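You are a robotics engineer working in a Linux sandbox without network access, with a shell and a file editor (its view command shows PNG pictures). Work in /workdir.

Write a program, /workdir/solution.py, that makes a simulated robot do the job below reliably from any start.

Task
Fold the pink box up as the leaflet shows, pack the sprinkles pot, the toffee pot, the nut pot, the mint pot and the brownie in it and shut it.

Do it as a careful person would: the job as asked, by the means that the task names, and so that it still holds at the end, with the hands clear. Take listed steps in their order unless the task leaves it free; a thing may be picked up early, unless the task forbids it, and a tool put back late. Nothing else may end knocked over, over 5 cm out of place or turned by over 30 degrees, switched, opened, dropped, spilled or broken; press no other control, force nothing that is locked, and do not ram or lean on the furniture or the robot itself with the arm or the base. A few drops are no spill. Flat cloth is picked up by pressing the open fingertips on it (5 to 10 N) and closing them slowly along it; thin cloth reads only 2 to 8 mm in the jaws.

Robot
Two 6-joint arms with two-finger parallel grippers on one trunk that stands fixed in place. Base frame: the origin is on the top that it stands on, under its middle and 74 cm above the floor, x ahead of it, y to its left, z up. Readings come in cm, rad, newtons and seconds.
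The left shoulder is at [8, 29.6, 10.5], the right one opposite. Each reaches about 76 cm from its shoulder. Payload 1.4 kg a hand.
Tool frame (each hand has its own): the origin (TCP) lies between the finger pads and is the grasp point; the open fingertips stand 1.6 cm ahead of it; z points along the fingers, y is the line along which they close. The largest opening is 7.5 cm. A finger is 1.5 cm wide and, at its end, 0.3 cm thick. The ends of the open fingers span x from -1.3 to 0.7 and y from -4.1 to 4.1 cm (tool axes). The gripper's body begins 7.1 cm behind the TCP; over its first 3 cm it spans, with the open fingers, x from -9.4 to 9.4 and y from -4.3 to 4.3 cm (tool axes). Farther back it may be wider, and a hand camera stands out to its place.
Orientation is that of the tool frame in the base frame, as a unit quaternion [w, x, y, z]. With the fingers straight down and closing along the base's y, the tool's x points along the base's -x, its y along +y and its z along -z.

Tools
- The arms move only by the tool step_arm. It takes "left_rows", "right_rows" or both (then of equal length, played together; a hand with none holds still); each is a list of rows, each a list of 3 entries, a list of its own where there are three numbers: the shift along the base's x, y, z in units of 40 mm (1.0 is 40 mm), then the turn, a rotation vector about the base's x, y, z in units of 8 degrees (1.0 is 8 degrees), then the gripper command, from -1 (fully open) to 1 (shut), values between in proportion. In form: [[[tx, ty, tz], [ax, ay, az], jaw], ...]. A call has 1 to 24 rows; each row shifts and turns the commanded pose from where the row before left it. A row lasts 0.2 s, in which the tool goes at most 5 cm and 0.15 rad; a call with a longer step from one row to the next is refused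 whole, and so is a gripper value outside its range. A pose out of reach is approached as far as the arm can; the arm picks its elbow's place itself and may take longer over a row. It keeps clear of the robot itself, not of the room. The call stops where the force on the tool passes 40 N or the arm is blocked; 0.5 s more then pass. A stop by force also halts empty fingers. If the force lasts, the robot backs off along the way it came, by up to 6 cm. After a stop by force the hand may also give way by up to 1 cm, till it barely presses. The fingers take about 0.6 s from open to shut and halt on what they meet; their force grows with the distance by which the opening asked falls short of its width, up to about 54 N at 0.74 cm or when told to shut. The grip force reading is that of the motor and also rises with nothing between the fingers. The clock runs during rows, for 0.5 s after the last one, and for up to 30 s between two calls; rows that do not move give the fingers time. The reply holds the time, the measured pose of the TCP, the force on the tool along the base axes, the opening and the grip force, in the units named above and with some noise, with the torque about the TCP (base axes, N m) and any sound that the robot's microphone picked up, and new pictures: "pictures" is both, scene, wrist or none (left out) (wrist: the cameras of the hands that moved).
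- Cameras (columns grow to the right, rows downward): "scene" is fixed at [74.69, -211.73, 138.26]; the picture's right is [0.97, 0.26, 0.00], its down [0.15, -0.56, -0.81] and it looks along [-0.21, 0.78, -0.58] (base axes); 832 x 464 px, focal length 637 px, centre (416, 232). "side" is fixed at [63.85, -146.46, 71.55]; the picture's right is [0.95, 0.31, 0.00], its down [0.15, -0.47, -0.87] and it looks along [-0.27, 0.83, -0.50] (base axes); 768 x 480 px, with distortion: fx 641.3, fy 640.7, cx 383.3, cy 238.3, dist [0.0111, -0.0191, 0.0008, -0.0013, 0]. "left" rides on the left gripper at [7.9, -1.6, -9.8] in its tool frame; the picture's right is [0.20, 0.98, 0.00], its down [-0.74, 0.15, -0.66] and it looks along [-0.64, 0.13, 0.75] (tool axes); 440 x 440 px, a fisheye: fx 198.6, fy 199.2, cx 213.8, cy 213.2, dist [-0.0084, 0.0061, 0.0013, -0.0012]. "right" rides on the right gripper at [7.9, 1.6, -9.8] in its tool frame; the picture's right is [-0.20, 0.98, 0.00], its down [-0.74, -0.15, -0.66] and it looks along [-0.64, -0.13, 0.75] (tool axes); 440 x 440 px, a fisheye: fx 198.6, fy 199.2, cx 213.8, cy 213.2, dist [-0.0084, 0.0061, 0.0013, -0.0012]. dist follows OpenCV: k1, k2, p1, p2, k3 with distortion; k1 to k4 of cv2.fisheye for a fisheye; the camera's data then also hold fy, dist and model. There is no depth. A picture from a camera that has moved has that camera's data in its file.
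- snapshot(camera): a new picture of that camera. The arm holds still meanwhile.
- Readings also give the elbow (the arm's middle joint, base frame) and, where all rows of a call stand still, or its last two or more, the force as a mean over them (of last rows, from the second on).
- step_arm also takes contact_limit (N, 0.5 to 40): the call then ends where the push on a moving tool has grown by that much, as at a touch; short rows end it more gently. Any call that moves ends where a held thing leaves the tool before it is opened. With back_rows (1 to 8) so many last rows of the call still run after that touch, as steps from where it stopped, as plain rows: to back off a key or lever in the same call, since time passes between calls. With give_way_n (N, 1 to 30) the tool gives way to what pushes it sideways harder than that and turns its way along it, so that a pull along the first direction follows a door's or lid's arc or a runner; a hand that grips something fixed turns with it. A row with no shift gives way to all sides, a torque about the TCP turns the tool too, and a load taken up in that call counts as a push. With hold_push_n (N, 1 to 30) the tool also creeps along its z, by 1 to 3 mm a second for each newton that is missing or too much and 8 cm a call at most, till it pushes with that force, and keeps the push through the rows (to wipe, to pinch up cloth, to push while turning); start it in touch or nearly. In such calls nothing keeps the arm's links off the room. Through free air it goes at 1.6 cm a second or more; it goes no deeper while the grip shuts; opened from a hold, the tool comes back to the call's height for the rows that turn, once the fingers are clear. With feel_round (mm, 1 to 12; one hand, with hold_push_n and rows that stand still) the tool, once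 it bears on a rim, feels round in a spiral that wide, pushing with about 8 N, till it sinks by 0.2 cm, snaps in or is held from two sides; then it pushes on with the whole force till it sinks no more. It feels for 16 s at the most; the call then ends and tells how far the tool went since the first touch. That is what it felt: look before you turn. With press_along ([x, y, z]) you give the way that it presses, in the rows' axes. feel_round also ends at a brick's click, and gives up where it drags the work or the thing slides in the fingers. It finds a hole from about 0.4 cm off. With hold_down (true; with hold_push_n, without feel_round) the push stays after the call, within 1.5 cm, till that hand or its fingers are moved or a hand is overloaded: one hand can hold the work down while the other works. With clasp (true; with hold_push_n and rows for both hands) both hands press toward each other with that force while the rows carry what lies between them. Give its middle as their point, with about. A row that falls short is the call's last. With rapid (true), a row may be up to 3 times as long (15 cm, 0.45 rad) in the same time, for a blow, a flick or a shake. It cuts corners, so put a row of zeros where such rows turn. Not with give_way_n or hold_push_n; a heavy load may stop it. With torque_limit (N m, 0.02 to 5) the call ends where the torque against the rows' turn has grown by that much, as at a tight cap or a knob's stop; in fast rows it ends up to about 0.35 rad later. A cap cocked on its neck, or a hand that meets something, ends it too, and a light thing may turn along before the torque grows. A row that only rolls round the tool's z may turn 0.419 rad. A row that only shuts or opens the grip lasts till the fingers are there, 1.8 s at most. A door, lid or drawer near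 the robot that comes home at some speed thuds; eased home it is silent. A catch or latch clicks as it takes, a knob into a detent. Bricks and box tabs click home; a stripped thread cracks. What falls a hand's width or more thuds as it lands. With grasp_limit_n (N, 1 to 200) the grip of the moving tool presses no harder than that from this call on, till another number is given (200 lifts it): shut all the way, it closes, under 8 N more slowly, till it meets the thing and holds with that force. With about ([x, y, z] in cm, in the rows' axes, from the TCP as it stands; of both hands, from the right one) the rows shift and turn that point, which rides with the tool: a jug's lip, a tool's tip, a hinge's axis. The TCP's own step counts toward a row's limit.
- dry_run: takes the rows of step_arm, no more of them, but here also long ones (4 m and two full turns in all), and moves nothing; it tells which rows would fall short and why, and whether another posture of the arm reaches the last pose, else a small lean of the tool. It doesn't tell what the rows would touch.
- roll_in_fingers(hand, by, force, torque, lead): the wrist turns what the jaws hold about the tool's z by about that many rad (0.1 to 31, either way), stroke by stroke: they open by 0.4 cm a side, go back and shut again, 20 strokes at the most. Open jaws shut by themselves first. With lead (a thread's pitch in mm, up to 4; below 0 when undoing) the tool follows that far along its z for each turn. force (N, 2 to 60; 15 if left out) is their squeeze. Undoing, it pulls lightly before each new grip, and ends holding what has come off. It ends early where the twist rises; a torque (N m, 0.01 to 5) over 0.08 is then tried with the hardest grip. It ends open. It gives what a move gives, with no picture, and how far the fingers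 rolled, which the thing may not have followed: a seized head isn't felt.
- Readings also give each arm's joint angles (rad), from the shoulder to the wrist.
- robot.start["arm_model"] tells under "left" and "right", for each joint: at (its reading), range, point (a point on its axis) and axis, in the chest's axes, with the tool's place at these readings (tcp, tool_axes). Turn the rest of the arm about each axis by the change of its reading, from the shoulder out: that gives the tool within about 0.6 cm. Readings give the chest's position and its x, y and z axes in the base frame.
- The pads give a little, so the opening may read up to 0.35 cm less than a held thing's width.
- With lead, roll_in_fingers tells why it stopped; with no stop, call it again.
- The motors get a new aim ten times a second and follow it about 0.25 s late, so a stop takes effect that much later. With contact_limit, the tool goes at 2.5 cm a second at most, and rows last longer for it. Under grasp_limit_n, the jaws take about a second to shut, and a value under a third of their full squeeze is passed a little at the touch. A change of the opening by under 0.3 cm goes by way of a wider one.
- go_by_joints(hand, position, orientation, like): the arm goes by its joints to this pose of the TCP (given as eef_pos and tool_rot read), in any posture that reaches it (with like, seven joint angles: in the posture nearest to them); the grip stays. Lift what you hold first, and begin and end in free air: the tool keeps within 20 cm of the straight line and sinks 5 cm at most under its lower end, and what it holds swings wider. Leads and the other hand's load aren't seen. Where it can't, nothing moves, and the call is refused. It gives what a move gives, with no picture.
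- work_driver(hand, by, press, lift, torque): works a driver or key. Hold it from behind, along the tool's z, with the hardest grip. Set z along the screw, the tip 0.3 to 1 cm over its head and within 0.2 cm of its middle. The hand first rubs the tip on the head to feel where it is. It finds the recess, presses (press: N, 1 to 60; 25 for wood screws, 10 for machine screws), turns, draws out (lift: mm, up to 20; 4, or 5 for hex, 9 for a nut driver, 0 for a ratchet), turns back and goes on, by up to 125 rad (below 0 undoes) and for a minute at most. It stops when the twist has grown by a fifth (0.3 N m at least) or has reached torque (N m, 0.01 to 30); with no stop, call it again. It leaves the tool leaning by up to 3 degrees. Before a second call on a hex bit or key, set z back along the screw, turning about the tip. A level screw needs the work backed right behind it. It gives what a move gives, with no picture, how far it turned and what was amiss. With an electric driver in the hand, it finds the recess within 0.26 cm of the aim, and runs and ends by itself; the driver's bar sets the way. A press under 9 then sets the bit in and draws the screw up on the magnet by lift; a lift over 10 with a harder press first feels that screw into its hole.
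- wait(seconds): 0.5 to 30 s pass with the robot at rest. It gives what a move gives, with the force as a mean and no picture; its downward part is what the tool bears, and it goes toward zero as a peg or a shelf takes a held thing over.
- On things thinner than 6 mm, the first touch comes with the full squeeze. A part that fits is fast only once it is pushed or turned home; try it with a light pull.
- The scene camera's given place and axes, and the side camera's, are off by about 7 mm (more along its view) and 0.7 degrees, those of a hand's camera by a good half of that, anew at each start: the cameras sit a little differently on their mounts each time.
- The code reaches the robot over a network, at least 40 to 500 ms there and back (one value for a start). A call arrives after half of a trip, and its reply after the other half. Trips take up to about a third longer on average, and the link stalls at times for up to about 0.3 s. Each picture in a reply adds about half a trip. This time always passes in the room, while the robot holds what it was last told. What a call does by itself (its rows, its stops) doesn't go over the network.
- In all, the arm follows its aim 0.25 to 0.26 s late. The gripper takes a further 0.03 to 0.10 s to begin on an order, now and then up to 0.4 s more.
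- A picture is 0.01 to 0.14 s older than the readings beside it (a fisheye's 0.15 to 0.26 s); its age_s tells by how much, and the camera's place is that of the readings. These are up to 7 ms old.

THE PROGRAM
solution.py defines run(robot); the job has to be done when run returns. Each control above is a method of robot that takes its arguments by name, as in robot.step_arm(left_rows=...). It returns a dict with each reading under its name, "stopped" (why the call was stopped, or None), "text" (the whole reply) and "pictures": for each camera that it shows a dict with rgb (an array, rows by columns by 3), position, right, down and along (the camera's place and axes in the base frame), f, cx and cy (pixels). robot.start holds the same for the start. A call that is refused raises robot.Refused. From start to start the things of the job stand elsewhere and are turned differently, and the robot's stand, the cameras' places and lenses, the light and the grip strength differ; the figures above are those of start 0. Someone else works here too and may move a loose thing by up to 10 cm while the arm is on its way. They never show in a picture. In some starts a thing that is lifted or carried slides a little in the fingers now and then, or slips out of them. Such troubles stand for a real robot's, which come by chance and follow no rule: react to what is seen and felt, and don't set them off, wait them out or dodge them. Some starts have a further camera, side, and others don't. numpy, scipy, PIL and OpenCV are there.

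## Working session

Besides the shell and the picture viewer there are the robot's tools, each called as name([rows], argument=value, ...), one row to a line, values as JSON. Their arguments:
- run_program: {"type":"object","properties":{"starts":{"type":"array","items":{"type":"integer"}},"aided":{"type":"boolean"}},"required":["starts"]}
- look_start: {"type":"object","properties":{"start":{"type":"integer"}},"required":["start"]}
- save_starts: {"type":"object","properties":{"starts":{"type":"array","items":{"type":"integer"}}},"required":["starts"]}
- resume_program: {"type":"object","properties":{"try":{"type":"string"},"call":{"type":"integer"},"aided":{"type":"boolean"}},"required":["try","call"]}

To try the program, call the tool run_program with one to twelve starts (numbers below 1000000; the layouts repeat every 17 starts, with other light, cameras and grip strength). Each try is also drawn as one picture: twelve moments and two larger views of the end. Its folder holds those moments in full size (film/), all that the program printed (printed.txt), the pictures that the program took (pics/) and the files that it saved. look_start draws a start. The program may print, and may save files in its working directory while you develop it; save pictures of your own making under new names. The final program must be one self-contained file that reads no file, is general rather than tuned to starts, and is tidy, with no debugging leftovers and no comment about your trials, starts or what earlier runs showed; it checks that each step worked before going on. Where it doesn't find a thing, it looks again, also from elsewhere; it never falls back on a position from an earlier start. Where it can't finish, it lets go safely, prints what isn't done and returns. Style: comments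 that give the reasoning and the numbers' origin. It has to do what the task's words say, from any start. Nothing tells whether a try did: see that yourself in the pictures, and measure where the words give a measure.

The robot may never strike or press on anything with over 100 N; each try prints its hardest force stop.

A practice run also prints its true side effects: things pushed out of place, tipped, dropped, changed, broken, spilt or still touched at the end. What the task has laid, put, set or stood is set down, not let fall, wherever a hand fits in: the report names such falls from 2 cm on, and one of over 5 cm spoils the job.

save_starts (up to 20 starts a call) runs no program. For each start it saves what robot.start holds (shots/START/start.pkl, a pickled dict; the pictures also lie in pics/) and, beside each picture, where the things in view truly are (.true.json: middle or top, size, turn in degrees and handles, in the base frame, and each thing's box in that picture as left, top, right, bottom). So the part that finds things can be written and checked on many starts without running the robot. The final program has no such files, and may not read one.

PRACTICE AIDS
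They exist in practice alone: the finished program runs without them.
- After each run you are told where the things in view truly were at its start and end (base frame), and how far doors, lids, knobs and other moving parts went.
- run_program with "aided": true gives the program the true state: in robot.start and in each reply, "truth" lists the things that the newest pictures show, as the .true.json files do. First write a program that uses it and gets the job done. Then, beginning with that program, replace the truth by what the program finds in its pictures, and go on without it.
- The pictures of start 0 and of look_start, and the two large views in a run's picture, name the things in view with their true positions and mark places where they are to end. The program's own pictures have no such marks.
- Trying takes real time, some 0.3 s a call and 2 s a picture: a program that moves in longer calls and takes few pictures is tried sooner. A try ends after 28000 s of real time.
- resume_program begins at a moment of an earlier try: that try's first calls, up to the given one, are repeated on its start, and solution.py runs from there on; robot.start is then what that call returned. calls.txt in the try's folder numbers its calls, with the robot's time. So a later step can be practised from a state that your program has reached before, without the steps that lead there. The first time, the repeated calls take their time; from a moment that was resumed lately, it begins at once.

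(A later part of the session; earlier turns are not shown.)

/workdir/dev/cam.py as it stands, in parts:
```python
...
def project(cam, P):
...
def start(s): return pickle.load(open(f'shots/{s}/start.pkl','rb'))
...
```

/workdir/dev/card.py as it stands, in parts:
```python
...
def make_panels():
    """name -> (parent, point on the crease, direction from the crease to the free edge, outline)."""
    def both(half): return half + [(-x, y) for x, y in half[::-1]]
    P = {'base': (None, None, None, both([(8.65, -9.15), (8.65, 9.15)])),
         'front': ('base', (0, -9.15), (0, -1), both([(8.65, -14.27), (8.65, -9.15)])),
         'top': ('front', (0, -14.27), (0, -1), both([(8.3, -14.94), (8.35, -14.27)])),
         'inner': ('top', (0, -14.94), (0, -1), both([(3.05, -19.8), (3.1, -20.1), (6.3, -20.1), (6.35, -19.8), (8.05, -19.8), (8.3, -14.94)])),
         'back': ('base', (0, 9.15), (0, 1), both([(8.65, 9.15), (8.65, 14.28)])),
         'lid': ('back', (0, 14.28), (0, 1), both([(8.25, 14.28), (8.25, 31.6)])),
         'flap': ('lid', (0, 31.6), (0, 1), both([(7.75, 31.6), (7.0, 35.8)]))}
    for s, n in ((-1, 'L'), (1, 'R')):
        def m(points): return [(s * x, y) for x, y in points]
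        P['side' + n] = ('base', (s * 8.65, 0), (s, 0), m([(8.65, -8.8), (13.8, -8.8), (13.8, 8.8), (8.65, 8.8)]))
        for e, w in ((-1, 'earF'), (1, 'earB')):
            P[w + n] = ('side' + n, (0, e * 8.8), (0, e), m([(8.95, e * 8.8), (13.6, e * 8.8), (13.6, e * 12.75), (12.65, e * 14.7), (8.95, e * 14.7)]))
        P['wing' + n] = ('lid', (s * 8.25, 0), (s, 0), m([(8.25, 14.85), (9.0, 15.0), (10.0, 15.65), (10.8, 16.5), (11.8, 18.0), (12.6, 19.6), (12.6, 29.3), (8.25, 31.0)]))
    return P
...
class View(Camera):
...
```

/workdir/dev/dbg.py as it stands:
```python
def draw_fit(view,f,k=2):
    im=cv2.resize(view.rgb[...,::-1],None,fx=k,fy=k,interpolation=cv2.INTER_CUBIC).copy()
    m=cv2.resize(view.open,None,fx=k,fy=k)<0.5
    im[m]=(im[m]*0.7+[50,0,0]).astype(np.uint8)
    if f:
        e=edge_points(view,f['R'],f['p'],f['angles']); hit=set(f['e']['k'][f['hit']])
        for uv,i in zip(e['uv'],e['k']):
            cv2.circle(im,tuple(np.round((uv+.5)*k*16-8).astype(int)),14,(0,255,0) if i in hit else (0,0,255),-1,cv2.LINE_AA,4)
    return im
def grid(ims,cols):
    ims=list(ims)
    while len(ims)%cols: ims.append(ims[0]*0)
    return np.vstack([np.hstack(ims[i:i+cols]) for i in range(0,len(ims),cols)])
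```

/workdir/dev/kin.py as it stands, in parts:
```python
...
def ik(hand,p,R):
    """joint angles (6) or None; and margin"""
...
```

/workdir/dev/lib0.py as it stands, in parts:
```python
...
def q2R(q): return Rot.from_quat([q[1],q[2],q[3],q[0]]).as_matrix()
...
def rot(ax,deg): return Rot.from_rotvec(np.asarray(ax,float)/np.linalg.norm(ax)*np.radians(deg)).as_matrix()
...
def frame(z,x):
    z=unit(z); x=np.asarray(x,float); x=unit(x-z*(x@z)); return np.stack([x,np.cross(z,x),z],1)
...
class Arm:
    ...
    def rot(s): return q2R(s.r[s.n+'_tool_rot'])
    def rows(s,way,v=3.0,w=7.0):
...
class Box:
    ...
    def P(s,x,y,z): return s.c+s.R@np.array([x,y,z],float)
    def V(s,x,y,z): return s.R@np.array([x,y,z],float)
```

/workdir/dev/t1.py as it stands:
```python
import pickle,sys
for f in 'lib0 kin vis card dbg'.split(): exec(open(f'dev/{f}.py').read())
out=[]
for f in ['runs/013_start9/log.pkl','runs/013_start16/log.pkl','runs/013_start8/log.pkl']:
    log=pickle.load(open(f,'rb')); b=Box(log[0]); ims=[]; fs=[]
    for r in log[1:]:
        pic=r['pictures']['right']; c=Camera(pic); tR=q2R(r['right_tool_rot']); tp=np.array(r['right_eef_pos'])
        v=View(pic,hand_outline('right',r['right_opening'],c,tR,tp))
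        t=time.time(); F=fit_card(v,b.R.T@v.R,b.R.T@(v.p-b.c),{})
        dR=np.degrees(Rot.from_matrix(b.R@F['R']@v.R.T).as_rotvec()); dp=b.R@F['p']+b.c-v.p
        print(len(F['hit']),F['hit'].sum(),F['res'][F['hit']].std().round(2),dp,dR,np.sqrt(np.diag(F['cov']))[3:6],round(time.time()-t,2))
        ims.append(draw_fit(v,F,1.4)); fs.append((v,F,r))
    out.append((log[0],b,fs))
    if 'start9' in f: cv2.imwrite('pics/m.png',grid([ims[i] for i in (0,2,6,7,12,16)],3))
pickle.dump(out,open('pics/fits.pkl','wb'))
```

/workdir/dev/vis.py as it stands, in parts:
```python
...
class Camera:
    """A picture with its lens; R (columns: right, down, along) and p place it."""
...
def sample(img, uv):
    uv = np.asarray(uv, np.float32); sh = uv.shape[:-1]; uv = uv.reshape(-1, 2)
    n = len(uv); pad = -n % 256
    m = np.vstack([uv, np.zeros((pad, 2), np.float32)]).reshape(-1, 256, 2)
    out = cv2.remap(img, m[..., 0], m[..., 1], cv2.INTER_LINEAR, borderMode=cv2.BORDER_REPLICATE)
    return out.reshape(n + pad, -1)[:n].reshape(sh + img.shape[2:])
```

```bash
cd /workdir && sed -i 's/(8.95, e \* 8.8)/(9.05, e * 8.8)/; s/(12.65, e \* 14.7), (8.95, e \* 14.7)/(12.65, e * 14.72), (9.05, e * 14.72)/' dev/card.py && python3 dev/t1.py >/dev/null && cat > dev/t4.py <<'E'
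import pickle,sys,collections
for f in 'lib0 kin vis card dbg'.split(): exec(open(f'dev/{f}.py').read())
np.set_printoptions(precision=2,suppress=True,linewidth=200)
out=pickle.load(open('pics/fits.pkl','rb'))
def screws(model,q):
    R=np.eye(3); t=np.zeros(3); A=[];P=[]
    for i in range(7):
        ax=np.array(model['axis'][i])
        if not ax.any(): continue
        ax=ax/np.linalg.norm(ax); p=np.array(model['point'][i])
        A.append(R@ax); P.append(R@p+t+[0,0,10.5])
        Ri=Rot.from_rotvec(ax*(q[i]-model['at'][i])).as_matrix(); t=R@(p-Ri@p)+t; R=R@Ri
    return np.array(A),np.array(P)
for s,b,fs in out:
    m=s['arm_model']['right']; rows=[];ys=[];Ws=[];qs=[];extra=[]
    qprev=np.array(s['right_joint angles'])
    for v,F,r in fs:
        q=np.array(r['right_joint angles']); A,P=screws(m,q); tR=q2R(r['right_tool_rot']); tp=np.array(r['right_eef_pos'])
        y=np.r_[Rot.from_matrix(b.R@F['R']@v.R.T).as_rotvec(), b.R@F['p']+b.c-v.p]
        Jq=np.vstack([A.T,np.cross(A,v.p-P).T])
        Jm=np.zeros((6,6)); Jm[:3,:3]=tR; Jm[3:,3:]=tR
        B=np.zeros((6,6)); B[:3,:3]=B[3:,3:]=b.R; C=B@F['cov']@B.T
        d=np.delete(q-qprev,2); qprev=q
        # gravity torque: crude masses
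        pts=[(P[1]+P[2])/2,(P[2]+P[3])/2,P[4],tp-12*tR[:,2]]; ms=[1.2,1.0,0.6,0.9]; first=[1,2,3,5]
        tau=np.array([sum(mm*9.81*A[j]@np.cross((pp-P[j])/100,-Z) for pp,mm,f in zip(pts,ms,first) if j<=f) for j in range(6)])
        rows.append((Jq,Jm,y,C,np.delete(q,2),d,tau))
    def solve(feat,label,show=False):
        J=np.vstack([np.hstack([Jq,Jm]+[Jq*f(q,d,tau) for f in feat]) for Jq,Jm,y,C,q,d,tau in rows]); y=np.concatenate([r[2] for r in rows])
        L=np.zeros((len(y),len(y)))
        for i,r in enumerate(rows): L[6*i:6*i+6,6*i:6*i+6]=np.linalg.inv(np.linalg.cholesky(r[3]+np.diag([1e-6]*3+[1e-3]*3)))
        sg=np.r_[[.05]*6,[.008]*3,[.4]*3,[.05]*(6*len(feat))]
        x=np.linalg.solve(J.T@L.T@L@J+np.diag(sg**-2.),J.T@L.T@L@y); res=(y-J@x).reshape(-1,6)
        tip=np.array([rr[3:]+np.cross(rr[:3],np.array(f[2]['right_eef_pos'])-f[0].p) for rr,f in zip(res,fs)])
        print(label,'rms deg',np.degrees(res[:,:3]).std(0),'tip',tip.std(0),'chi',np.std(L@res.ravel()).round(1),'| q',np.degrees(x[:6]),'m',np.degrees(x[6:9]),x[9:12],'f',np.degrees(x[12:]))
        return x,res
    x,res=solve([],'off')
    solve([lambda q,d,t:np.sign(d)],'dir')
    solve([lambda q,d,t:t],'tau')
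    solve([lambda q,d,t:np.sign(d),lambda q,d,t:t],'both')
    solve([lambda q,d,t:np.sign(t)],'sgt')
    if s is out[1][0] or s is out[2][0]:
      for (Jq,Jm,y,C,q,d,tau) in rows:
        print(np.degrees(np.linalg.solve(Jq,y-Jm@x[6:12])).round(1),'q',q,'d',np.sign(d).astype(int),'tau',tau)
E
python3 dev/t4.py
```

```text
off rms deg [0.48 0.31 0.29] tip [0.1  0.14 0.09] chi 2.9 | q [ 0.78 -1.22  2.45 -2.7   1.03 -1.93] m [ 0.25 -0.25 -0.14] [ 0.38 -0.22 -0.91] f []
dir rms deg [0.41 0.28 0.21] tip [0.09 0.14 0.09] chi 2.7 | q [ 0.78 -1.35  2.35 -2.56  1.03 -2.02] m [ 0.23 -0.18 -0.05] [ 0.35 -0.19 -0.83] f [-0.01  0.02 -0.01 -0.13 -0.13 -0.19]
tau rms deg [0.48 0.24 0.29] tip [0.09 0.14 0.05] chi 2.5 | q [ 0.81 -2.34  0.96 -2.43  1.12 -2.08] m [0.23 0.16 0.03] [ 0.37 -0.17 -0.74] f [ 0.    0.15  0.25  0.61  0.54 -0.71]
both rms deg [0.42 0.22 0.23] tip [0.08 0.14 0.05] chi 2.3 | q [ 0.82 -2.39  0.82 -2.29  1.19 -2.13] m [0.15 0.15 0.1 ] [ 0.33 -0.14 -0.68] f [ 0.02 -0.03 -0.04 -0.06 -0.15 -0.21  0.    0.14  0.27  0.54  0.21 -0.07]
sgt rms deg [0.48 0.3  0.26] tip [0.1  0.14 0.08] chi 2.9 | q [ 0.78 -0.6   1.18 -2.59  1.08 -1.98] m [ 0.21 -0.3  -0.09] [ 0.38 -0.21 -0.87] f [ 0.   -0.6   1.18  0.04 -0.08  0.07]
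off rms deg [1.3  0.85 1.57] tip [0.34 0.43 0.24] chi 11.2 | q [ 0.58  1.67  0.02  0.61 -0.78 -3.28] m [ 0.71 -0.79 -0.38] [ 0.03  0.12 -0.43] f []
dir rms deg [0.99 0.54 0.77] tip [0.19 0.33 0.19] chi 7.4 | q [ 0.4   1.26 -0.56  0.93 -0.49 -3.46] m [ 0.59 -0.07 -0.41] [ 0.03  0.14 -0.16] f [-0.46 -0.27 -0.   -0.85 -0.67 -1.32]
tau rms deg [1.15 0.76 1.59] tip [0.31 0.44 0.2 ] chi 10.7 | q [ 0.22  1.27 -5.52  0.8  -0.95 -3.89] m [ 0.89 -0.25 -0.2 ] [ 0.2   0.28 -0.2 ] f [ 0.   -0.02  1.05  0.59  1.32 -4.16]
both rms deg [0.98 0.5  0.77] tip [0.18 0.32 0.15] chi 7.2 | q [ 0.13  1.53 -4.34  0.84 -0.65 -3.89] m [ 0.73  0.02 -0.29] [ 0.1   0.25 -0.12] f [-0.48 -0.15 -0.06 -0.84 -0.69 -1.28  0.   -0.1   0.77 -0.03  0.18 -2.96]
sgt rms deg [1.33 0.79 1.45] tip [0.32 0.43 0.23] chi 10.8 | q [ 0.65  0.85 -0.31  1.32 -0.57 -3.5 ] m [ 0.52 -0.88 -0.2 ] [ 0.05  0.11 -0.16] f [ 0.    0.85 -0.31  0.31 -0.22  0.38]
[-0.3  1.8 -0.1  0.6 -1.2 -6.7] q [-0.01 -0.12  1.96  1.31  1.56  0.6 ] d [ 1 -1  1 -1 -1  1] tau [ 0.    3.93  4.85 -0.1   0.22 -0.  ]
[ 1.   1.5 -0.1  1.9 -1.6 -2.4] q [-0.14  0.07  1.76  1.17  1.64  0.51] d [-1  1 -1 -1  1 -1] tau [ 0.    5.62  5.05  0.1   0.16 -0.  ]
[ 0.8  1.4 -0.7  2.  -1.  -2.7] q [-0.24  0.35  1.57  1.13  1.62  0.42] d [-1  1 -1 -1 -1 -1] tau [0.   7.69 4.92 0.   0.14 0.  ]
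[-0.6  2.5  0.2 -0.7 -3.  -4.9] q [ 0.07 -0.24  1.69  1.27  1.88  0.63] d [ 1 -1  1  1  1  1] tau [ 0.    3.27  5.18  0.56  0.08 -0.01]
[-0.6  1.2  0.1  0.2  0.2 -4.8] q [ 0.29 -0.17  1.95  1.36  1.59  0.93] d [ 1  1  1  1 -1  1] tau [ 0.    3.61  4.94 -0.01  0.31  0.01]
[-0.8  1.7  0.1  0.7 -0.5 -2.8] q [ 0.52 -0.17  2.08  1.24  1.57  0.66] d [ 1 -1  1 -1 -1 -1] tau [ 0.    3.49  4.84 -0.09  0.24  0.  ]
[-1.4  1.3  0.7  0.7 -0.4 -3.4] q [ 0.78 -0.04  1.96  1.22  1.57  0.56] d [ 1  1 -1 -1 -1 -1] tau [ 0.    4.54  4.82 -0.1   0.2   0.  ]
[-0.8  2.3  0.1  1.3  0.4 -2.4] q [ 0.91 -0.17  2.06  1.08  1.57 -0.16] d [ 1 -1  1 -1  1 -1] tau [ 0.    3.7   5.02  0.09 -0.07  0.01]
[ 0.4  1.1  0.1 -0.3 -1.1 -5.1] q [0.49 0.31 1.66 1.43 1.78 0.09] d [-1  1 -1  1  1  1] tau [ 0.    6.8   4.35 -0.54 -0.05  0.09]
[-1.   0.9 -0.2 -0.7 -1.2 -7. ] q [0.56 0.53 1.54 1.5  2.13 1.19] d [ 1  1 -1  1  1  1] tau [ 0.    8.26  4.18 -0.6   0.08  0.22]
[ 1.5  3.1 -1.6  2.3  2.  -2.8] q [ 0.05 -0.1   2.29  0.62  1.21  0.78] d [-1 -1  1 -1 -1 -1] tau [ 0.    4.23  5.    0.4   0.37 -0.18]
[ 1.   1.4  0.2 -1.2 -1.8 -3.9] q [-0.24  0.02  1.98  1.12  1.56  1.43] d [-1  1 -1  1  1  1] tau [ 0.    5.24  5.05  0.2   0.39 -0.01]
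[ 0.6  1.7 -0.4  0.9 -1.7 -6.1] q [-0.25 -0.02  2.12  0.9   1.63  1.84] d [-1 -1  1 -1  1  1] tau [ 0.    5.1   5.29  0.54  0.35 -0.06]
[-0.2  3.1 -0.5  0.8 -2.4 -3.8] q [-0.1  -0.38  2.6   0.34  1.89  1.91] d [ 1 -1  1 -1  1  1] tau [ 0.    2.73  5.73  1.18  0.18 -0.24]
[ 3.1  1.3  0.9 -2.2 -0.2  1.5] q [-0.75 -0.34  2.44  0.77  1.05  0.07] d [-1  1 -1  1 -1 -1] tau [ 0.    2.28  4.96  0.22  0.22 -0.19]
[-1.   0.7  0.3 -1.6 -3.5 -5.6] q [ 0.03 -0.02  2.18  1.08  2.12  0.61] d [ 1  1 -1  1  1  1] tau [ 0.    4.23  4.42 -0.23 -0.02  0.18]
[ 0.8  1.9 -0.6  1.8  1.3 -1. ] q [ 0.03  0.1   1.98  0.91  1.69 -0.53] d [-1  1 -1 -1 -1 -1] tau [ 0.    5.71  4.88  0.11 -0.25  0.07]
[ 0.6  2.2 -0.3 -0.1 -0.8 -4.5] q [-0.   -0.11  1.94  1.3   1.58  0.62] d [-1 -1 -1  1 -1  1] tau [ 0.    4.02  4.87 -0.07  0.22  0.  ]
off rms deg [1.32 0.89 1.53] tip [0.3  0.26 0.11] chi 9.3 | q [-0.21  0.27  1.6  -1.79 -0.08  2.06] m [ 0.34 -0.92 -0.49] [ 0.17 -0.03 -1.05] f []
dir rms deg [0.95 0.67 0.92] tip [0.24 0.17 0.11] chi 6.2 | q [-0.45 -0.28  1.57 -1.55  0.    1.65] m [ 0.07 -0.78  0.06] [-0.03  0.23 -0.86] f [-0.3  -0.17 -0.16 -0.53 -0.95 -1.13]
tau rms deg [1.13 0.83 1.57] tip [0.29 0.27 0.12] chi 9.1 | q [-0.3  -0.41 -1.16 -1.81 -0.26  2.  ] m [ 0.51 -0.14 -0.55] [ 0.27 -0.02 -0.91] f [ 0.    0.04  0.51  0.66  2.47 -3.47]
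both rms deg [0.87 0.55 0.93] tip [0.19 0.17 0.11] chi 5.6 | q [-0.58 -1.25 -4.4  -1.43 -0.21  1.58] m [ 0.24  0.11 -0.01] [ 0.1   0.23 -0.64] f [-0.34 -0.23 -0.3  -0.57 -0.91 -1.24  0.    0.09  1.13  0.48  2.83 -1.84]
sgt rms deg [1.3  0.88 1.48] tip [0.29 0.26 0.11] chi 9.1 | q [-0.06  0.12  0.51 -1.23 -0.06  2.12] m [ 0.22 -0.89 -0.51] [ 0.26 -0.07 -0.81] f [0.   0.12 0.51 0.11 0.3  0.37]
[-1.   0.4  1.7 -1.6 -0.  -1.3] q [-0.41 -0.13  1.97  1.31  1.57  0.11] d [ 1 -1  1 -1 -1  1] tau [ 0.    3.71  4.78 -0.16  0.04 -0.  ]
[-0.1 -0.   2.  -0.7 -0.5  2.4] q [-0.44  0.09  1.74  1.16  1.58  0.13] d [-1  1 -1 -1  1  1] tau [ 0.    5.76  5.03  0.08  0.04 -0.  ]
[-0.3 -0.3  2.1 -1.2 -0.4  2.4] q [-0.46  0.41  1.49  1.15  1.58  0.1 ] d [-1  1 -1 -1  0 -1] tau [ 0.    8.1   4.92 -0.01  0.04  0.  ]
[-1.8  1.5  0.6 -1.6 -1.6  1.4] q [-0.38 -0.31  1.75  1.17  1.64  0.14] d [ 1 -1  1  1  1  1] tau [ 0.    2.78  5.24  0.62  0.02 -0.  ]
[-1.3 -0.5  1.5 -2.1  0.3  0.8] q [-0.15 -0.31  2.08  1.37  1.58  0.4 ] d [ 1 -1  1  1 -1  1] tau [ 0.    2.35  4.83 -0.11  0.15  0.  ]
[-0.7  0.1  1.6 -1.7  0.1  3.7] q [ 0.09 -0.42  2.25  1.32  1.57  0.14] d [ 1 -1  1 -1 -1 -1] tau [ 0.    1.52  4.78 -0.17  0.06  0.  ]
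[-0.4 -0.3  2.2 -1.8  0.3  2.5] q [ 0.52 -0.39  2.24  1.3   1.57  0.2 ] d [ 1  1 -1 -1 -1  1] tau [ 0.    1.7   4.78 -0.17  0.08  0.  ]
[ 2.1  0.2  1.9 -1.9  1.9  6.6] q [ 0.69 -0.57  2.31  1.24  1.53 -0.46] d [ 1 -1  1 -1 -1 -1] tau [ 0.    0.7   5.06  0.12 -0.15  0.01]
[ 0.3 -1.   2.7 -2.8 -0.9  1.2] q [ 0.26  0.03  1.99  1.31  1.85 -0.23] d [-1  1 -1  1  1  1] tau [ 0.    4.68  4.43 -0.41 -0.2   0.09]
[-1.4 -1.   2.  -3.2 -1.3 -1.2] q [0.39 0.21 1.98 1.22 2.21 0.89] d [ 1  1 -1 -1  1  1] tau [ 0.    5.85  4.18 -0.43 -0.    0.22]
[ 0.9  0.5  0.8 -1.4  2.6  3.8] q [-0.33 -0.09  2.26  0.84  1.1   0.28] d [-1 -1  1 -1 -1 -1] tau [ 0.    3.96  4.67  0.04  0.28 -0.18]
[-0.4 -0.4  2.4 -3.6 -1.9 -0.2] q [-0.56  0.09  1.91  1.13  1.55  1.02] d [-1  1 -1  1  1  1] tau [ 0.    5.63  4.91  0.05  0.34 -0.01]
[-1.   0.4  1.7 -2.1 -1.1  0.1] q [-0.58  0.04  2.05  0.88  1.56  1.44] d [-1 -1  1 -1  1  1] tau [ 0.    5.53  5.17  0.42  0.39 -0.06]
[-1.3  1.8  0.1 -0.1 -1.7  1.6] q [-0.59 -0.34  2.59  0.23  1.56  1.45] d [-1 -1  1 -1  0  1] tau [ 0.    2.84  5.53  1.06  0.31 -0.24]
[ 0.8  1.2  0.7 -3.   0.3  5.1] q [-1.07  0.02  2.13  0.98  0.98 -0.4 ] d [-1  1 -1  1 -1 -1] tau [ 0.    4.72  4.55 -0.11  0.1  -0.2 ]
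[-2.7  0.2  0.9 -2.4 -4.3 -0.2] q [-0.36 -0.14  2.29  0.81  2.08  0.05] d [ 1 -1  1 -1  1  1] tau [ 0.    3.65  4.79  0.12 -0.18  0.18]
[ 0.   0.   2.  -2.7  2.1  4.9] q [-0.28  0.05  2.05  0.87  1.64 -0.92] d [ 1  1 -1  1 -1 -1] tau [ 0.    5.39  5.01  0.26 -0.33  0.07]
[-0.1  0.4  1.8 -2.8  0.3  0.1] q [-0.4  -0.12  1.97  1.3   1.58  0.14] d [-1 -1 -1  1 -1  1] tau [ 0.    3.81  4.8  -0.15  0.05  0.  ]
```

```bash
cd /workdir
cat > dev/t5.py <<'E'
import pickle,sys,collections
for f in 'lib0 kin vis card dbg'.split(): exec(open(f'dev/{f}.py').read())
out=pickle.load(open('pics/fits.pkl','rb'))
views=[(0,0,12,0,0,0),(0,-10,12,10,0,0),(0,-16,8,5,0,0),(0,-6,22,30,0,0),(4,6,13,0,0,0),(4,10,10,0,0,-30),(8,14,10,0,0,-50),(8,14,10,0,10,-100),(6,2,10,5,-20,-60),(10,0,6,22,-35,0),(10,0,6,0,30,0),(0,-8,8,0,0,60),(0,-12,6,10,0,85),(0,-12,6,40,0,85),(-8,-4,6,15,30,0),(-8,-4,6,15,-30,0),(0,-10,6,10,0,-70),(0,0,12,0,0,0)]
for s,b,fs in out:
    def R_(pitch,lean,roll): return rot(b.V(0,-1,0),lean)@rot(b.V(-1,0,0),pitch)@frame(-Z,b.V(0,1,0))@rot(Z,roll)
    qp=ik('right',s['right_eef_pos'],q2R(s['right_tool_rot'])); print(s['arm_model']['right'] if s is out[0][0] else '')
    for (x,y,z,pi,le,ro),(v,F,r) in zip(views,fs):
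        qc=ik('right',b.P(x,y,z),R_(pi,le,ro)); qr=ik('right',r['right_eef_pos'],q2R(r['right_tool_rot'])); 
        qj=np.delete(r['right_joint angles'],2)
        print(np.degrees(qr-qc).round(1),'d',np.degrees(qc-qp).round(0),'qj-qr',np.degrees(qj-qr).round(1), 'snap moved',(v.p-(np.array(r['right_eef_pos'])+q2R(r['right_tool_rot'])@[7.9,1.6,-9.8])).round(2)); qp=qc
E
python3 dev/t5.py
```

```text
{'at': [-1.02992, 0.02234, 0.0, 1.78355, 1.34478, 1.579, -1.02049], 'range': [[-2.58309, 3.01942], [-1.53589, 2.05949], [0.0, 0.0], [0.03491, 3.05433], [-1.53589, 1.53589], [0.03491, 3.10669], [-2.05949, 2.05949]], 'point': [[6.0, -30.0, -4.09], [7.03, -31.71, 0.0], [7.03, -31.71, 0.0], [7.33, -32.22, 26.4], [20.32, -53.84, 26.53], [22.32, -57.17, 19.09], [20.25, -53.77, 15.6]], 'axis': [[0.0, 0.0, 1.0], [0.8572, 0.5149, 0.0], [0.0, 0.0, 0.0], [0.8572, 0.5149, 0.0], [0.8572, 0.5149, 0.0], [-0.5149, 0.8572, 0.0089], [-0.0116, 0.0035, -0.9999]], 'slides': [False, False, False, False, False, False, False], 'tcp': [15.69, -53.69, 2.55], 'tool_axes': [[-0.9999, 0.0093, 0.0116], [0.0093, 1.0, 0.0034], [-0.0116, 0.0035, -0.9999]]}
[-0.3 -0.   0.2  0.1 -0.4 -2.4] d [56. -6.  8. -3. -0. 91.] qj-qr [-0.  -0.1  0.  -0.   0.   0. ] snap moved [0.37 0.3  0.03]
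[ 0.   0.5 -0.1  0.5 -0.4  0.7] d [ -7.  11. -12.  -8.   4.  -7.] qj-qr [-0.1 -0.  -0.  -0.1  0.1 -0. ] snap moved [ 0.13 -0.11 -0.03]
[ 0.2 -0.7  1.4 -0.8  0.6  0.9] d [ -5.  17. -12.  -0.  -3.  -5.] qj-qr [ 0.1 -0.   0.  -0.   0.  -0. ] snap moved [ 0.08 -0.05  0.02]
[ 0.3 -0.3  0.5 -0.8 -1.2 -0.5] d [ 16. -36.  10.   6.  15.  12.] qj-qr [ 0.   0.  -0.1  0.  -0.1 -0. ] snap moved [ 0.   -0.06  0.05]
[-0.4 -0.7  0.5  0.5  0.9 -0.8] d [ 13.   4.  16.   5. -17.  16.] qj-qr [-0.   0.1 -0.1  0.   0.  -0.1] snap moved [0.15 0.14 0.03]
[-0.2 -0.2  0.3  0.4  0.1  1. ] d [ 13.  -2.   8.  -7.   0. -17.] qj-qr [ 0.1  0.   0.1 -0.1  0.1  0.1] snap moved [ 0.08 -0.1  -0.07]
[-0.5 -0.3  0.6 -0.  -0.3  0.4] d [16.  7. -6. -1.  0. -4.] qj-qr [ 0.1 -0.1  0.   0.   0.1  0. ] snap moved [0.04 0.   0.  ]
[ 0.1  0.3 -0.1  0.4  0.5  1.9] d [  8.  -9.   6.  -8.  -1. -42.] qj-qr [-0.  -0.   0.  -0.  -0.1 -0.1] snap moved [ 0.27 -0.08  0.02]
[ 0.1 -0.3  0.6 -1.6 -0.9 -1. ] d [-23.  29. -24.  20.  15.  18.] qj-qr [ 0.1 -0.  -0.   0.   0.1  0.1] snap moved [-0.08  0.06  0.12]
[-0.2 -0.5  0.  -1.  -0.9 -2.1] d [ 5. 12. -6.  2. 20. 64.] qj-qr [0.  0.  0.  0.  0.  0.1] snap moved [ 0.14  0.07 -0.16]
[ 0.2 -0.   0.   0.8  1.3  0.4] d [-31. -33.  40. -49. -58. -27.] qj-qr [ 0.1  0.1  0.  -0.   0.  -0. ] snap moved [0.13 0.03 0.15]
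[ 0.  -0.3  0.4 -1.3 -0.6 -1.2] d [-16.   8. -19.  30.  24.  40.] qj-qr [ 0.1  0.   0.  -0.  -0.1 -0.1] snap moved [ 0.06 -0.1  -0.03]
[-0.1  0.4 -0.2  0.6 -0.8 -1.3] d [ -1.  -3.   9. -15.   3.  24.] qj-qr [ 0.   0.1 -0.  -0.1 -0.  -0.2] snap moved [ 0.18 -0.16 -0.02]
[ 0.  -0.1  0.1  2.4 -0.9 -0.3] d [  7. -20.  29. -36.  13.   2.] qj-qr [ 0.1 -0.1  0.1 -0.   0.  -0. ] snap moved [ 0.33 -0.17  0.37]
[-0.4 -0.3  0.6 -1.4  0.4  1.3] d [ -35.    5.  -11.   31.  -48. -107.] qj-qr [-0.1  0.  -0.   0.1 -0.   0. ] snap moved [-0.28 -0.03  0.06]
[ 0.1 -0.8  0.5 -1.1 -1.9 -1.2] d [ 42.  14. -13.  15.  64.  32.] qj-qr [ 0.1  0.  -0.1  0.1  0.   0.1] snap moved [ 0.   -0.06 -0.01]
[ 0.1  0.   0.1 -0.7  1.   1.8] d [  1.   8. -13.  -8. -27. -67.] qj-qr [ 0.  -0.1  0.2 -0.2  0.1 -0.1] snap moved [ 0.08 -0.14  0.  ]
[ 0.   0.2 -0.  -0.8  0.5 -1.2] d [ -2. -12.  -1.  22.  -6.  68.] qj-qr [-0.  -0.   0.   0.   0.  -0.1] snap moved [ 0.1  -0.05  0.12]

[-0.2 -0.3  0.3  0.3 -0.6 -2.2] d [59. -8. 10. -2. -0. 95.] qj-qr [-0. -0.  0.  0. -0. -0.] snap moved [ 0.11  0.13 -0.01]
[ 0.  -0.2  0.4  0.5 -0.6  0.9] d [ -8.  10. -11.  -8.   5.  -8.] qj-qr [-0.   0.   0.   0.1  0.   0. ] snap moved [ 0.02 -0.01 -0.01]
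[ 0.1 -0.5  0.6 -0.1  0.8  1.1] d [ -6.  17. -11.  -1.  -3.  -5.] qj-qr [-0.   0.   0.1 -0.  -0.  -0.1] snap moved [ 0.01 -0.02  0.  ]
[-0.4  0.2  0.4 -1.3 -1.4 -1.1] d [ 18. -35.   7.   9.  17.  14.] qj-qr [-0.  -0.1  0.  -0.  -0.  -0. ] snap moved [-0.04 -0.02  0.05]
[-0.1 -0.1 -0.2  0.7  1.  -0.7] d [ 13.   5.  16.   3. -19.  17.] qj-qr [-0.1 -0.   0.   0.  -0.  -0. ] snap moved [0.05 0.05 0.09]
[-0.3  0.1 -0.3  0.5  0.   0.9] d [ 13.  -1.   7.  -7.   0. -17.] qj-qr [ 0.1  0.1 -0.1  0.1  0.1 -0. ] snap moved [0.01 0.01 0.01]
[-0.1 -0.1  0.1  0.2 -0.1  0.8] d [15.  8. -7. -1.  0. -5.] qj-qr [ 0.1 -0.   0.  -0.   0.   0.1] snap moved [-0.04  0.04  0.01]
[-0.2  0.2 -0.1  0.4  0.1  1.3] d [  8.  -8.   6.  -8.  -0. -42.] qj-qr [ 0.1  0.1 -0.2  0.1  0.   0.1] snap moved [0.02 0.06 0.03]
[ 0.1 -0.  -0.  -1.2 -0.7 -1.1] d [-24.  28. -23.  22.  13.  17.] qj-qr [ 0.   0.1 -0.1 -0.   0.  -0. ] snap moved [0.   0.04 0.07]
[ 0.  -0.4  0.3 -1.1 -0.7 -1.9] d [ 4. 13. -7.  4. 20. 64.] qj-qr [-0.   0.1 -0.2  0.1  0.   0. ] snap moved [0.09 0.06 0.02]
[ 0.1  0.2 -0.3  1.6  1.9  0.6] d [-30. -36.  43. -53. -55. -26.] qj-qr [ 0.1 -0.  -0.   0.   0.1  0. ] snap moved [-0.02  0.02  0.09]
[ 0.1 -0.3  0.2 -0.7 -0.5 -1. ] d [-17.   7. -18.  31.  23.  39.] qj-qr [-0.  0. -0. -0. -0. -0.] snap moved [-0.01 -0.07  0.01]
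[ 0.2  0.3 -0.4  1.3 -0.5 -1.4] d [ -1.  -3.   9. -15.   4.  24.] qj-qr [-0.  -0.   0.  -0.  -0.  -0.1] snap moved [ 0.07 -0.1   0.07]
[-0.1  0.1 -0.2  2.1 -1.2 -0.3] d [  9. -20.  27. -33.  16.   3.] qj-qr [ 0.   0.  -0.1  0.1 -0.1 -0. ] snap moved [ 0.08 -0.09  0.17]
[ 0.2 -0.2  0.2 -1.4  0.9  2.2] d [ -37.    3.   -9.   28.  -50. -108.] qj-qr [-0.   0.1 -0.1  0.1 -0.1 -0.1] snap moved [-0.13 -0.02  0.04]
[ 0.2 -0.1  0.1 -1.  -1.4 -1.2] d [ 45.  18. -15.  17.  63.  35.] qj-qr [ 0.  -0.1  0.   0.  -0.  -0. ] snap moved [-0.01 -0.03  0.04]
[ 0.2 -0.3  0.3 -0.5  0.8  1.6] d [ -0.   7. -12. -10. -26. -69.] qj-qr [ 0.1  0.  -0.1 -0.   0.1  0.1] snap moved [0.06 0.   0.01]
[ 0.1  0.2 -0.3 -0.3  0.2 -1.3] d [ -2. -13.  -1.  22.  -6.  69.] qj-qr [ 0.1  0.  -0.   0.   0.1  0.1] snap moved [-0.    0.05  0.03]

[-0.5 -0.3  0.4  0.3 -0.2 -2.7] d [36. -9. 11. -2. -0. 67.] qj-qr [ 0.  -0.  -0.   0.1  0.1  0.1] snap moved [0.22 0.21 0.02]
[ 0.   0.1 -0.1  0.8 -0.6  0.6] d [ -2.  12. -13.  -9.   1.  -2.] qj-qr [ 0.1  0.1 -0.1  0.   0.  -0. ] snap moved [ 0.15 -0.    0.04]
[ 0.2  0.1 -0.2 -0.1  0.1  0.5] d [ -1.  18. -14.   0.  -1.  -1.] qj-qr [-0.  -0.1  0.1 -0.1  0.  -0. ] snap moved [ 0.19 -0.    0.01]
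[-0.2  0.   0.8 -1.4 -0.9 -0.6] d [  5. -41.  14.   3.   5.   3.] qj-qr [ 0.   0.  -0.1 -0.   0.   0.1] snap moved [0.02 0.11 0.04]
[-0.2 -0.4  0.7 -0.9  0.5 -0.9] d [14.  0. 19. 11. -5. 15.] qj-qr [ 0.   0.1 -0.1 -0.1  0.1 -0. ] snap moved [0.13 0.09 0.01]
[-0.3  0.4 -0.2  0.4  0.2  0.9] d [ 14.  -7.  11.  -4.   0. -16.] qj-qr [-0.   0.1 -0.1  0.   0.  -0. ] snap moved [0.08 0.02 0.04]
[-0.1  0.   0.2  0.3 -0.1 -0.5] d [25.  2. -1. -1.  0.  5.] qj-qr [-0.1  0.1 -0.   0.1 -0.  -0.1] snap moved [0.07 0.11 0.05]
[ 0.3  0.6 -0.3  0.3  0.7  1.8] d [  9. -11.   5.  -3.  -3. -40.] qj-qr [-0.   0.  -0.1 -0.1  0.  -0. ] snap moved [0.11 0.05 0.04]
[ 0.2 -0.1  0.3 -0.8 -1.1 -0.9] d [-25.  35. -19.   5.  20.  16.] qj-qr [-0.  -0.   0.   0.   0.1  0. ] snap moved [0.04 0.09 0.06]
[ 0.2  0.  -0.1 -0.3 -1.2 -1.6] d [ 7. 10. -1. -5. 21. 65.] qj-qr [ 0.  -0.1  0.1 -0.1  0.1 -0. ] snap moved [ 0.14  0.08 -0.09]
[ 0.2 -0.1 -0.4  0.5  2.1  1.5] d [-41. -17.  17. -23. -67. -38.] qj-qr [-0.1  0.  -0.   0.1 -0.1 -0.1] snap moved [ 0.02 -0.    0.06]
[ 0.1 -0.5  0.5 -0.8 -1.  -1.3] d [-13.  11. -21.  18.  29.  45.] qj-qr [ 0.1 -0.  -0.  -0.  -0.  -0. ] snap moved [ 0.08 -0.02  0.  ]
[ 0.1  0.1  0.1  0.7 -0.3 -1. ] d [ -1.  -3.   9. -16.  -0.  24.] qj-qr [-0.  -0.  -0.1  0.  -0.1 -0.1] snap moved [ 0.12 -0.05  0.04]
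[ 0.2 -0.2  0.2  2.3  0.6 -0.4] d [ -1. -22.  31. -39.  -1.  -0.] qj-qr [-0.   0.1 -0.   0.   0.  -0. ] snap moved [ 0.19 -0.11  0.18]
[ 0.1 -0.6  0.4 -1.  -0.5  2.2] d [ -27.   21.  -27.   46.  -32. -109.] qj-qr [ 0.   0.1  0.  -0.   0.1  0. ] snap moved [-0.04  0.    0.06]
[ 0.5 -0.2 -0.3  0.9 -2.2 -0.5] d [ 40. -10.  10. -12.  65.  29.] qj-qr [ 0.   0.  -0.  -0.1 -0.  -0.1] snap moved [ 0.12 -0.02 -0.  ]
[ 0.3 -0.3  0.5 -0.8  1.   1.9] d [  5.  11. -15.   5. -29. -58.] qj-qr [-0.   0.1 -0.  -0.   0.1  0. ] snap moved [0.1  0.01 0.05]
[ 0.3  0.3 -0.  -0.4  0.4 -1. ] d [ -7. -10.  -4.  24.  -3.  63.] qj-qr [-0.  -0.  -0.   0.   0.1 -0. ] snap moved [0.04 0.12 0.1 ]
```

```bash
cd /workdir && cat > dev/t6.py <<'E'
import pickle,sys,collections
for f in 'lib0 kin vis card dbg'.split(): exec(open(f'dev/{f}.py').read())
out=pickle.load(open('pics/fits.pkl','rb')); ims=[]
for s,b,fs in out:
    v,F,r=fs[15]; v,F,r=fs[4]
    tR=q2R(r['right_tool_rot']); tp=np.array(r['right_eef_pos'])
    print(v.f,v.c,v.k)
    k=6; im=cv2.resize(v.rgb[160:260,130:310,::-1],None,fx=k,fy=k,interpolation=cv2.INTER_CUBIC)
    for sg in (-1,1):
        for x in (-1.3,0,0.7):
            for y in (3.75,4.1):
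                uv=v.project(tp+tR@[x,sg*y,1.6]); cv2.circle(im,tuple(((uv+.5-[130,160])*k).astype(int)),2,(0,255,0) if x else (0,255,255),-1)
    ims.append(im)
cv2.imwrite('pics/m.png',grid(ims,2))
import cam,glob
for n in (0,1,2,3,4,6,7,17,18,1000):
    s=cam.start(n); 
    for h in ('left','right'):
        c=Camera(s['pictures'][h]); tR=q2R(s[h+'_tool_rot']); tp=np.array(s[h+'_eef_pos']); print(n,h,tR.T@(c.p-tp),(tR.T@c.R)[:,2],c.f,c.c,c.rgb.shape)
E
python3 dev/t6.py
```

```text
[198.6 199.2] [213.8 213.2] [-0.01  0.01  0.   -0.  ]
[198.6 199.2] [213.8 213.2] [-0.01  0.01  0.   -0.  ]
[198.6 199.2] [213.8 213.2] [-0.01  0.01  0.   -0.  ]
0 left [ 7.86 -1.65 -9.7 ] [-0.64  0.13  0.75] [198.6 199.2] [213.8 213.2] (440, 440, 3)
0 right [ 7.83  1.65 -9.82] [-0.64 -0.13  0.75] [198.6 199.2] [213.8 213.2] (440, 440, 3)
1 left [ 7.84 -1.58 -9.76] [-0.64  0.13  0.75] [198.6 199.2] [213.8 213.2] (440, 440, 3)
1 right [ 7.84  1.65 -9.82] [-0.64 -0.13  0.75] [198.6 199.2] [213.8 213.2] (440, 440, 3)
2 left [ 7.86 -1.56 -9.76] [-0.64  0.13  0.76] [198.6 199.2] [213.8 213.2] (440, 440, 3)
2 right [ 7.89  1.65 -9.88] [-0.64 -0.13  0.76] [198.6 199.2] [213.8 213.2] (440, 440, 3)
3 left [ 7.82 -1.66 -9.74] [-0.64  0.13  0.75] [198.6 199.2] [213.8 213.2] (440, 440, 3)
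3 right [ 7.82  1.61 -9.82] [-0.64 -0.13  0.75] [198.6 199.2] [213.8 213.2] (440, 440, 3)
4 left [ 7.87 -1.68 -9.72] [-0.64  0.13  0.75] [198.6 199.2] [213.8 213.2] (440, 440, 3)
4 right [ 7.83  1.62 -9.84] [-0.64 -0.13  0.75] [198.6 199.2] [213.8 213.2] (440, 440, 3)
6 left [ 7.86 -1.54 -9.77] [-0.64  0.13  0.75] [198.6 199.2] [213.8 213.2] (440, 440, 3)
6 right [ 7.88  1.69 -9.82] [-0.64 -0.14  0.75] [198.6 199.2] [213.8 213.2] (440, 440, 3)
7 left [ 7.92 -1.58 -9.73] [-0.64  0.13  0.75] [198.6 199.2] [213.8 213.2] (440, 440, 3)
7 right [ 7.88  1.67 -9.82] [-0.64 -0.13  0.75] [198.6 199.2] [213.8 213.2] (440, 440, 3)
17 left [ 7.87 -1.73 -9.78] [-0.64  0.13  0.75] [198.6 199.2] [213.8 213.2] (440, 440, 3)
17 right [ 7.86  1.61 -9.8 ] [-0.64 -0.13  0.75] [198.6 199.2] [213.8 213.2] (440, 440, 3)
18 left [ 7.8  -1.67 -9.77] [-0.64  0.13  0.75] [198.6 199.2] [213.8 213.2] (440, 440, 3)
18 right [ 7.83  1.62 -9.83] [-0.64 -0.13  0.75] [198.6 199.2] [213.8 213.2] (440, 440, 3)
1000 left [ 7.93 -1.73 -9.76] [-0.64  0.13  0.75] [198.6 199.2] [213.8 213.2] (440, 440, 3)
1000 right [ 7.85  1.61 -9.83] [-0.64 -0.14  0.75] [198.6 199.2] [213.8 213.2] (440, 440, 3)
```

View /workdir/pics/m.png

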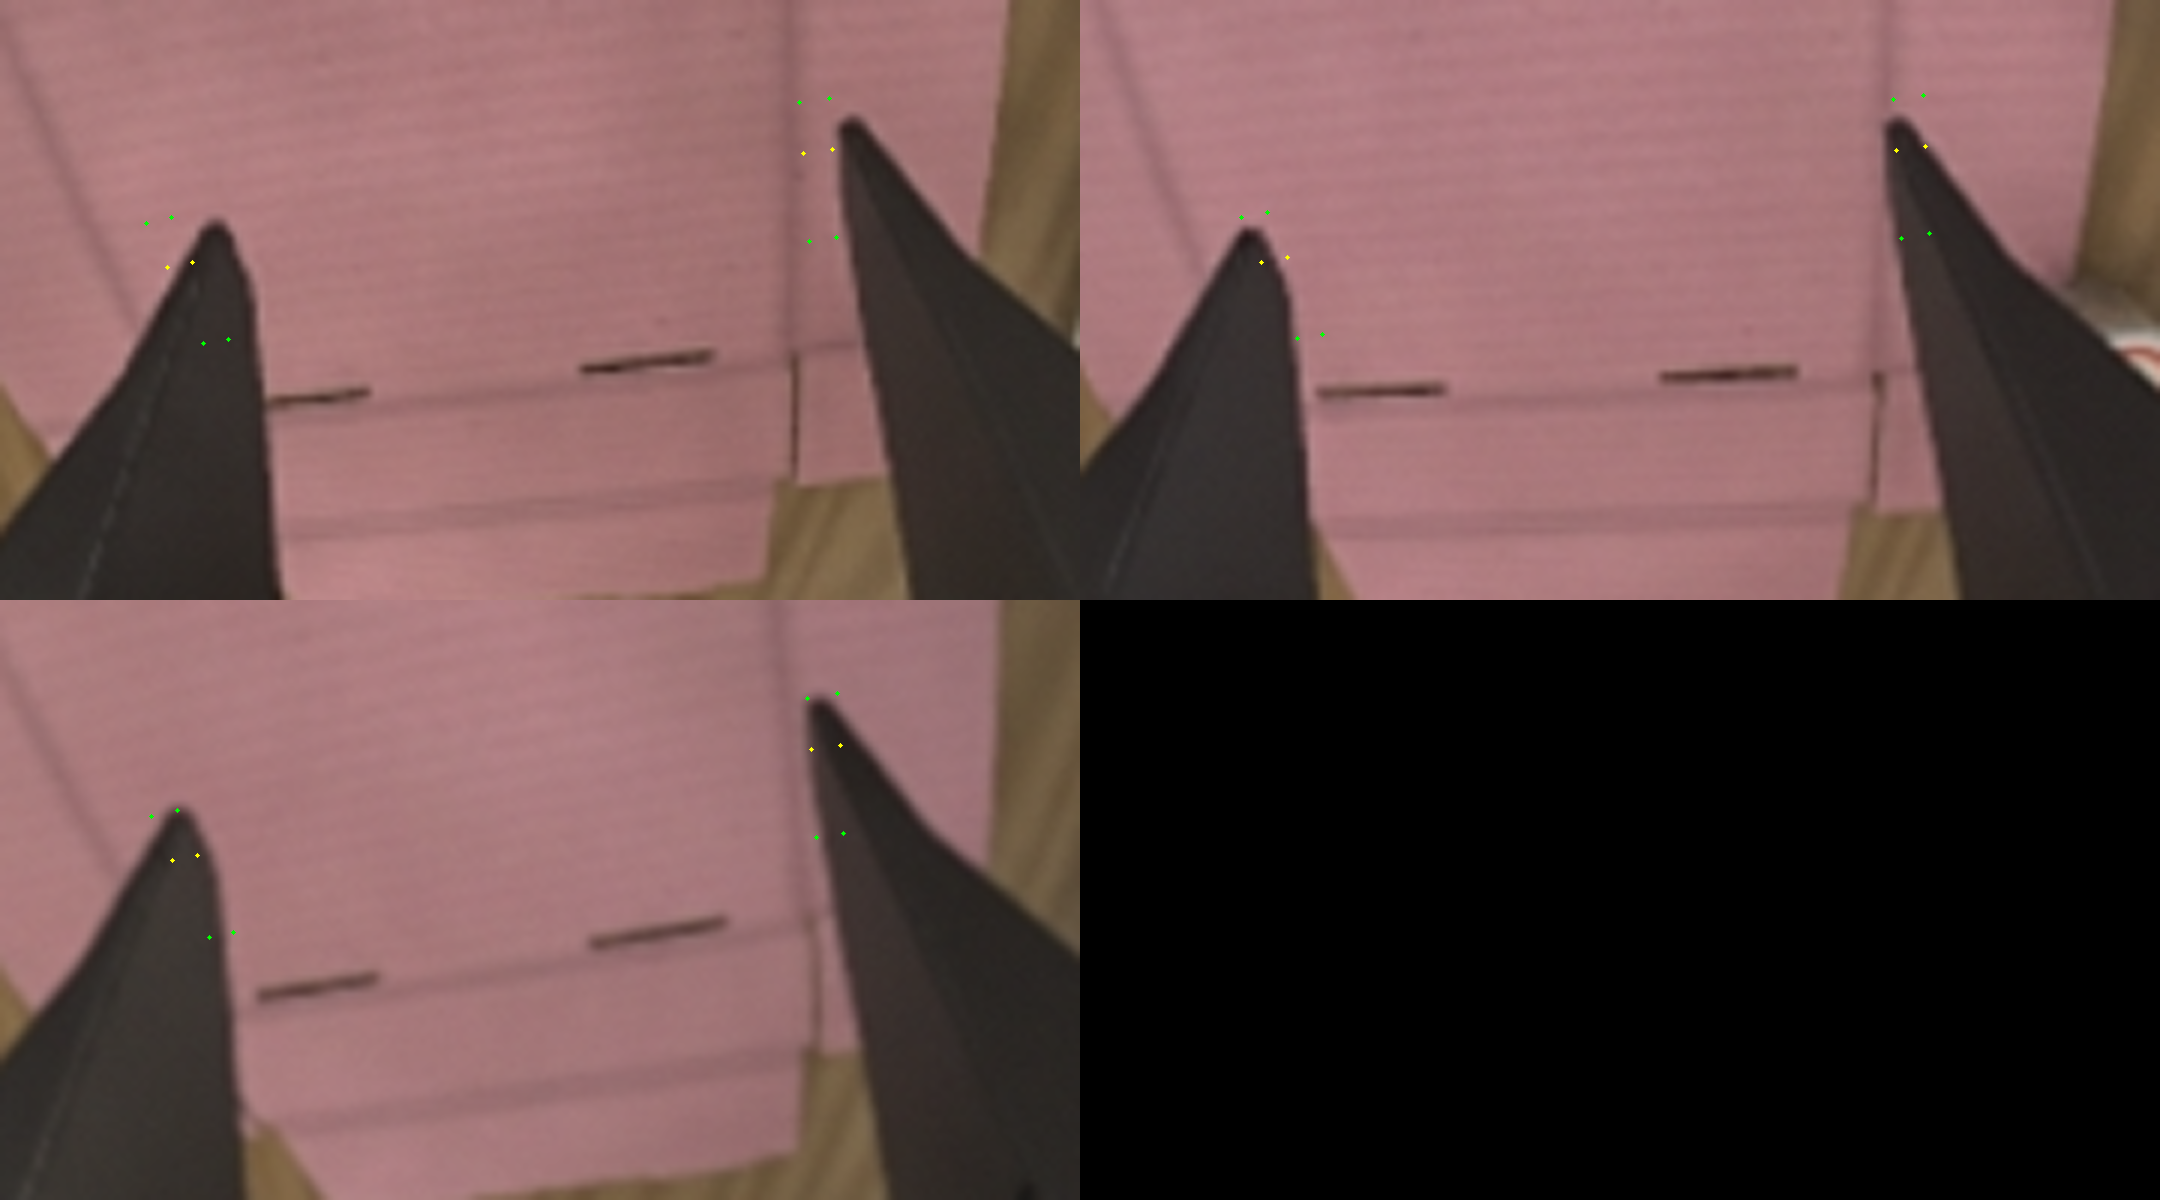

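```bash
cd /workdir && cat >> dev/card.py <<'E'
APEX = np.array([0.45, 0.15, 1.6])
def find_apex(view, guess):
    """The topmost point of the dark finger near this pixel, or None if the ground behind it is dark too."""
    k = 4; us, vs = np.meshgrid(np.arange(-22, 22, 1 / k), np.arange(-18, 26, 1 / k))
    patch = sample(view.light, np.stack([us, vs], -1) + guess)
    dark = np.percentile(patch[-10 * k:], 12); bright = np.percentile(patch[:8 * k], 40)
    if bright < 1.7 * dark + 10: return None
    n, label, stats, _ = cv2.connectedComponentsWithStats((patch < 0.6 * dark + 0.4 * bright).astype(np.uint8))
    if n < 2: return None
    rows, cols = np.nonzero(label == 1 + np.argmax(stats[1:, 4]))
    top = rows < rows.min() + 2 * k
    if rows.min() == 0 or np.ptp(cols[top]) > 7 * k or np.ptp(cols[rows < rows.min() + 8 * k]) > 13 * k: return None
    return guess + [us[0, 0] + cols[top].mean() / k, vs[0, 0] + rows.min() / k]
E
cat > dev/t6.py <<'E'
import pickle,sys,collections,os
for f in 'lib0 kin vis card dbg'.split(): exec(open(f'dev/{f}.py').read())
import cam,glob
def one(r,h):
    v=View(r['pictures'][h]); tR=q2R(r[h+'_tool_rot']); tp=np.array(r[h+'_eef_pos']); o=r[h+'_opening']; res=[]
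    for sg in (-1,1):
        g=v.project(tp+tR@[.45,sg*(o/2+.15),1.6]); a=find_apex(v,g); res+=list(a-g) if a is not None else [np.nan]*2
    return res
for h in ('left','right'):
    A=np.array([one(cam.start(n),h) for n in os.listdir('shots')]); print(h,np.nanmean(A,0),np.nanstd(A,0),np.isfinite(A).sum(0)); print(np.nanmean(A[:,2:]-A[:,:2],0),np.nanstd(A[:,2:]-A[:,:2],0))
for s,b,fs in pickle.load(open('pics/fits.pkl','rb')):
    A=np.array([[*(find_apex(v,np.array([160.,197])) if find_apex(v,np.array([160.,197])) is not None else [np.nan]*2),*(find_apex(v,np.array([266.,178])) if find_apex(v,np.array([266.,178])) is not None else [np.nan]*2)] for v,F,r in fs]); print(np.nanmean(A,0),np.nanstd(A,0),np.isfinite(A).sum(0))
E
python3 dev/t6.py
```

```text
left [-0.14 -3.09  0.73 -2.65] [2.86 3.94 4.2  4.09] [17 17 24 24]
[1.31 0.22] [3.35 1.02]
right [ 1.02 -3.66  0.97 -0.59] [7.29 7.2  4.47 4.05] [ 8  8 24 24]
[0.6  3.56] [6.82 7.53]
[165.18 196.   271.71 179.71] [1.43 2.64 0.18 0.29] [17 17 17 17]
[157.82 197.69 266.14 179.71] [0.15 0.73 0.15 0.12] [17 17 18 18]
[159.36 194.68 267.91 175.37] [0.32 0.5  5.3  3.72] [17 17 15 15]
```

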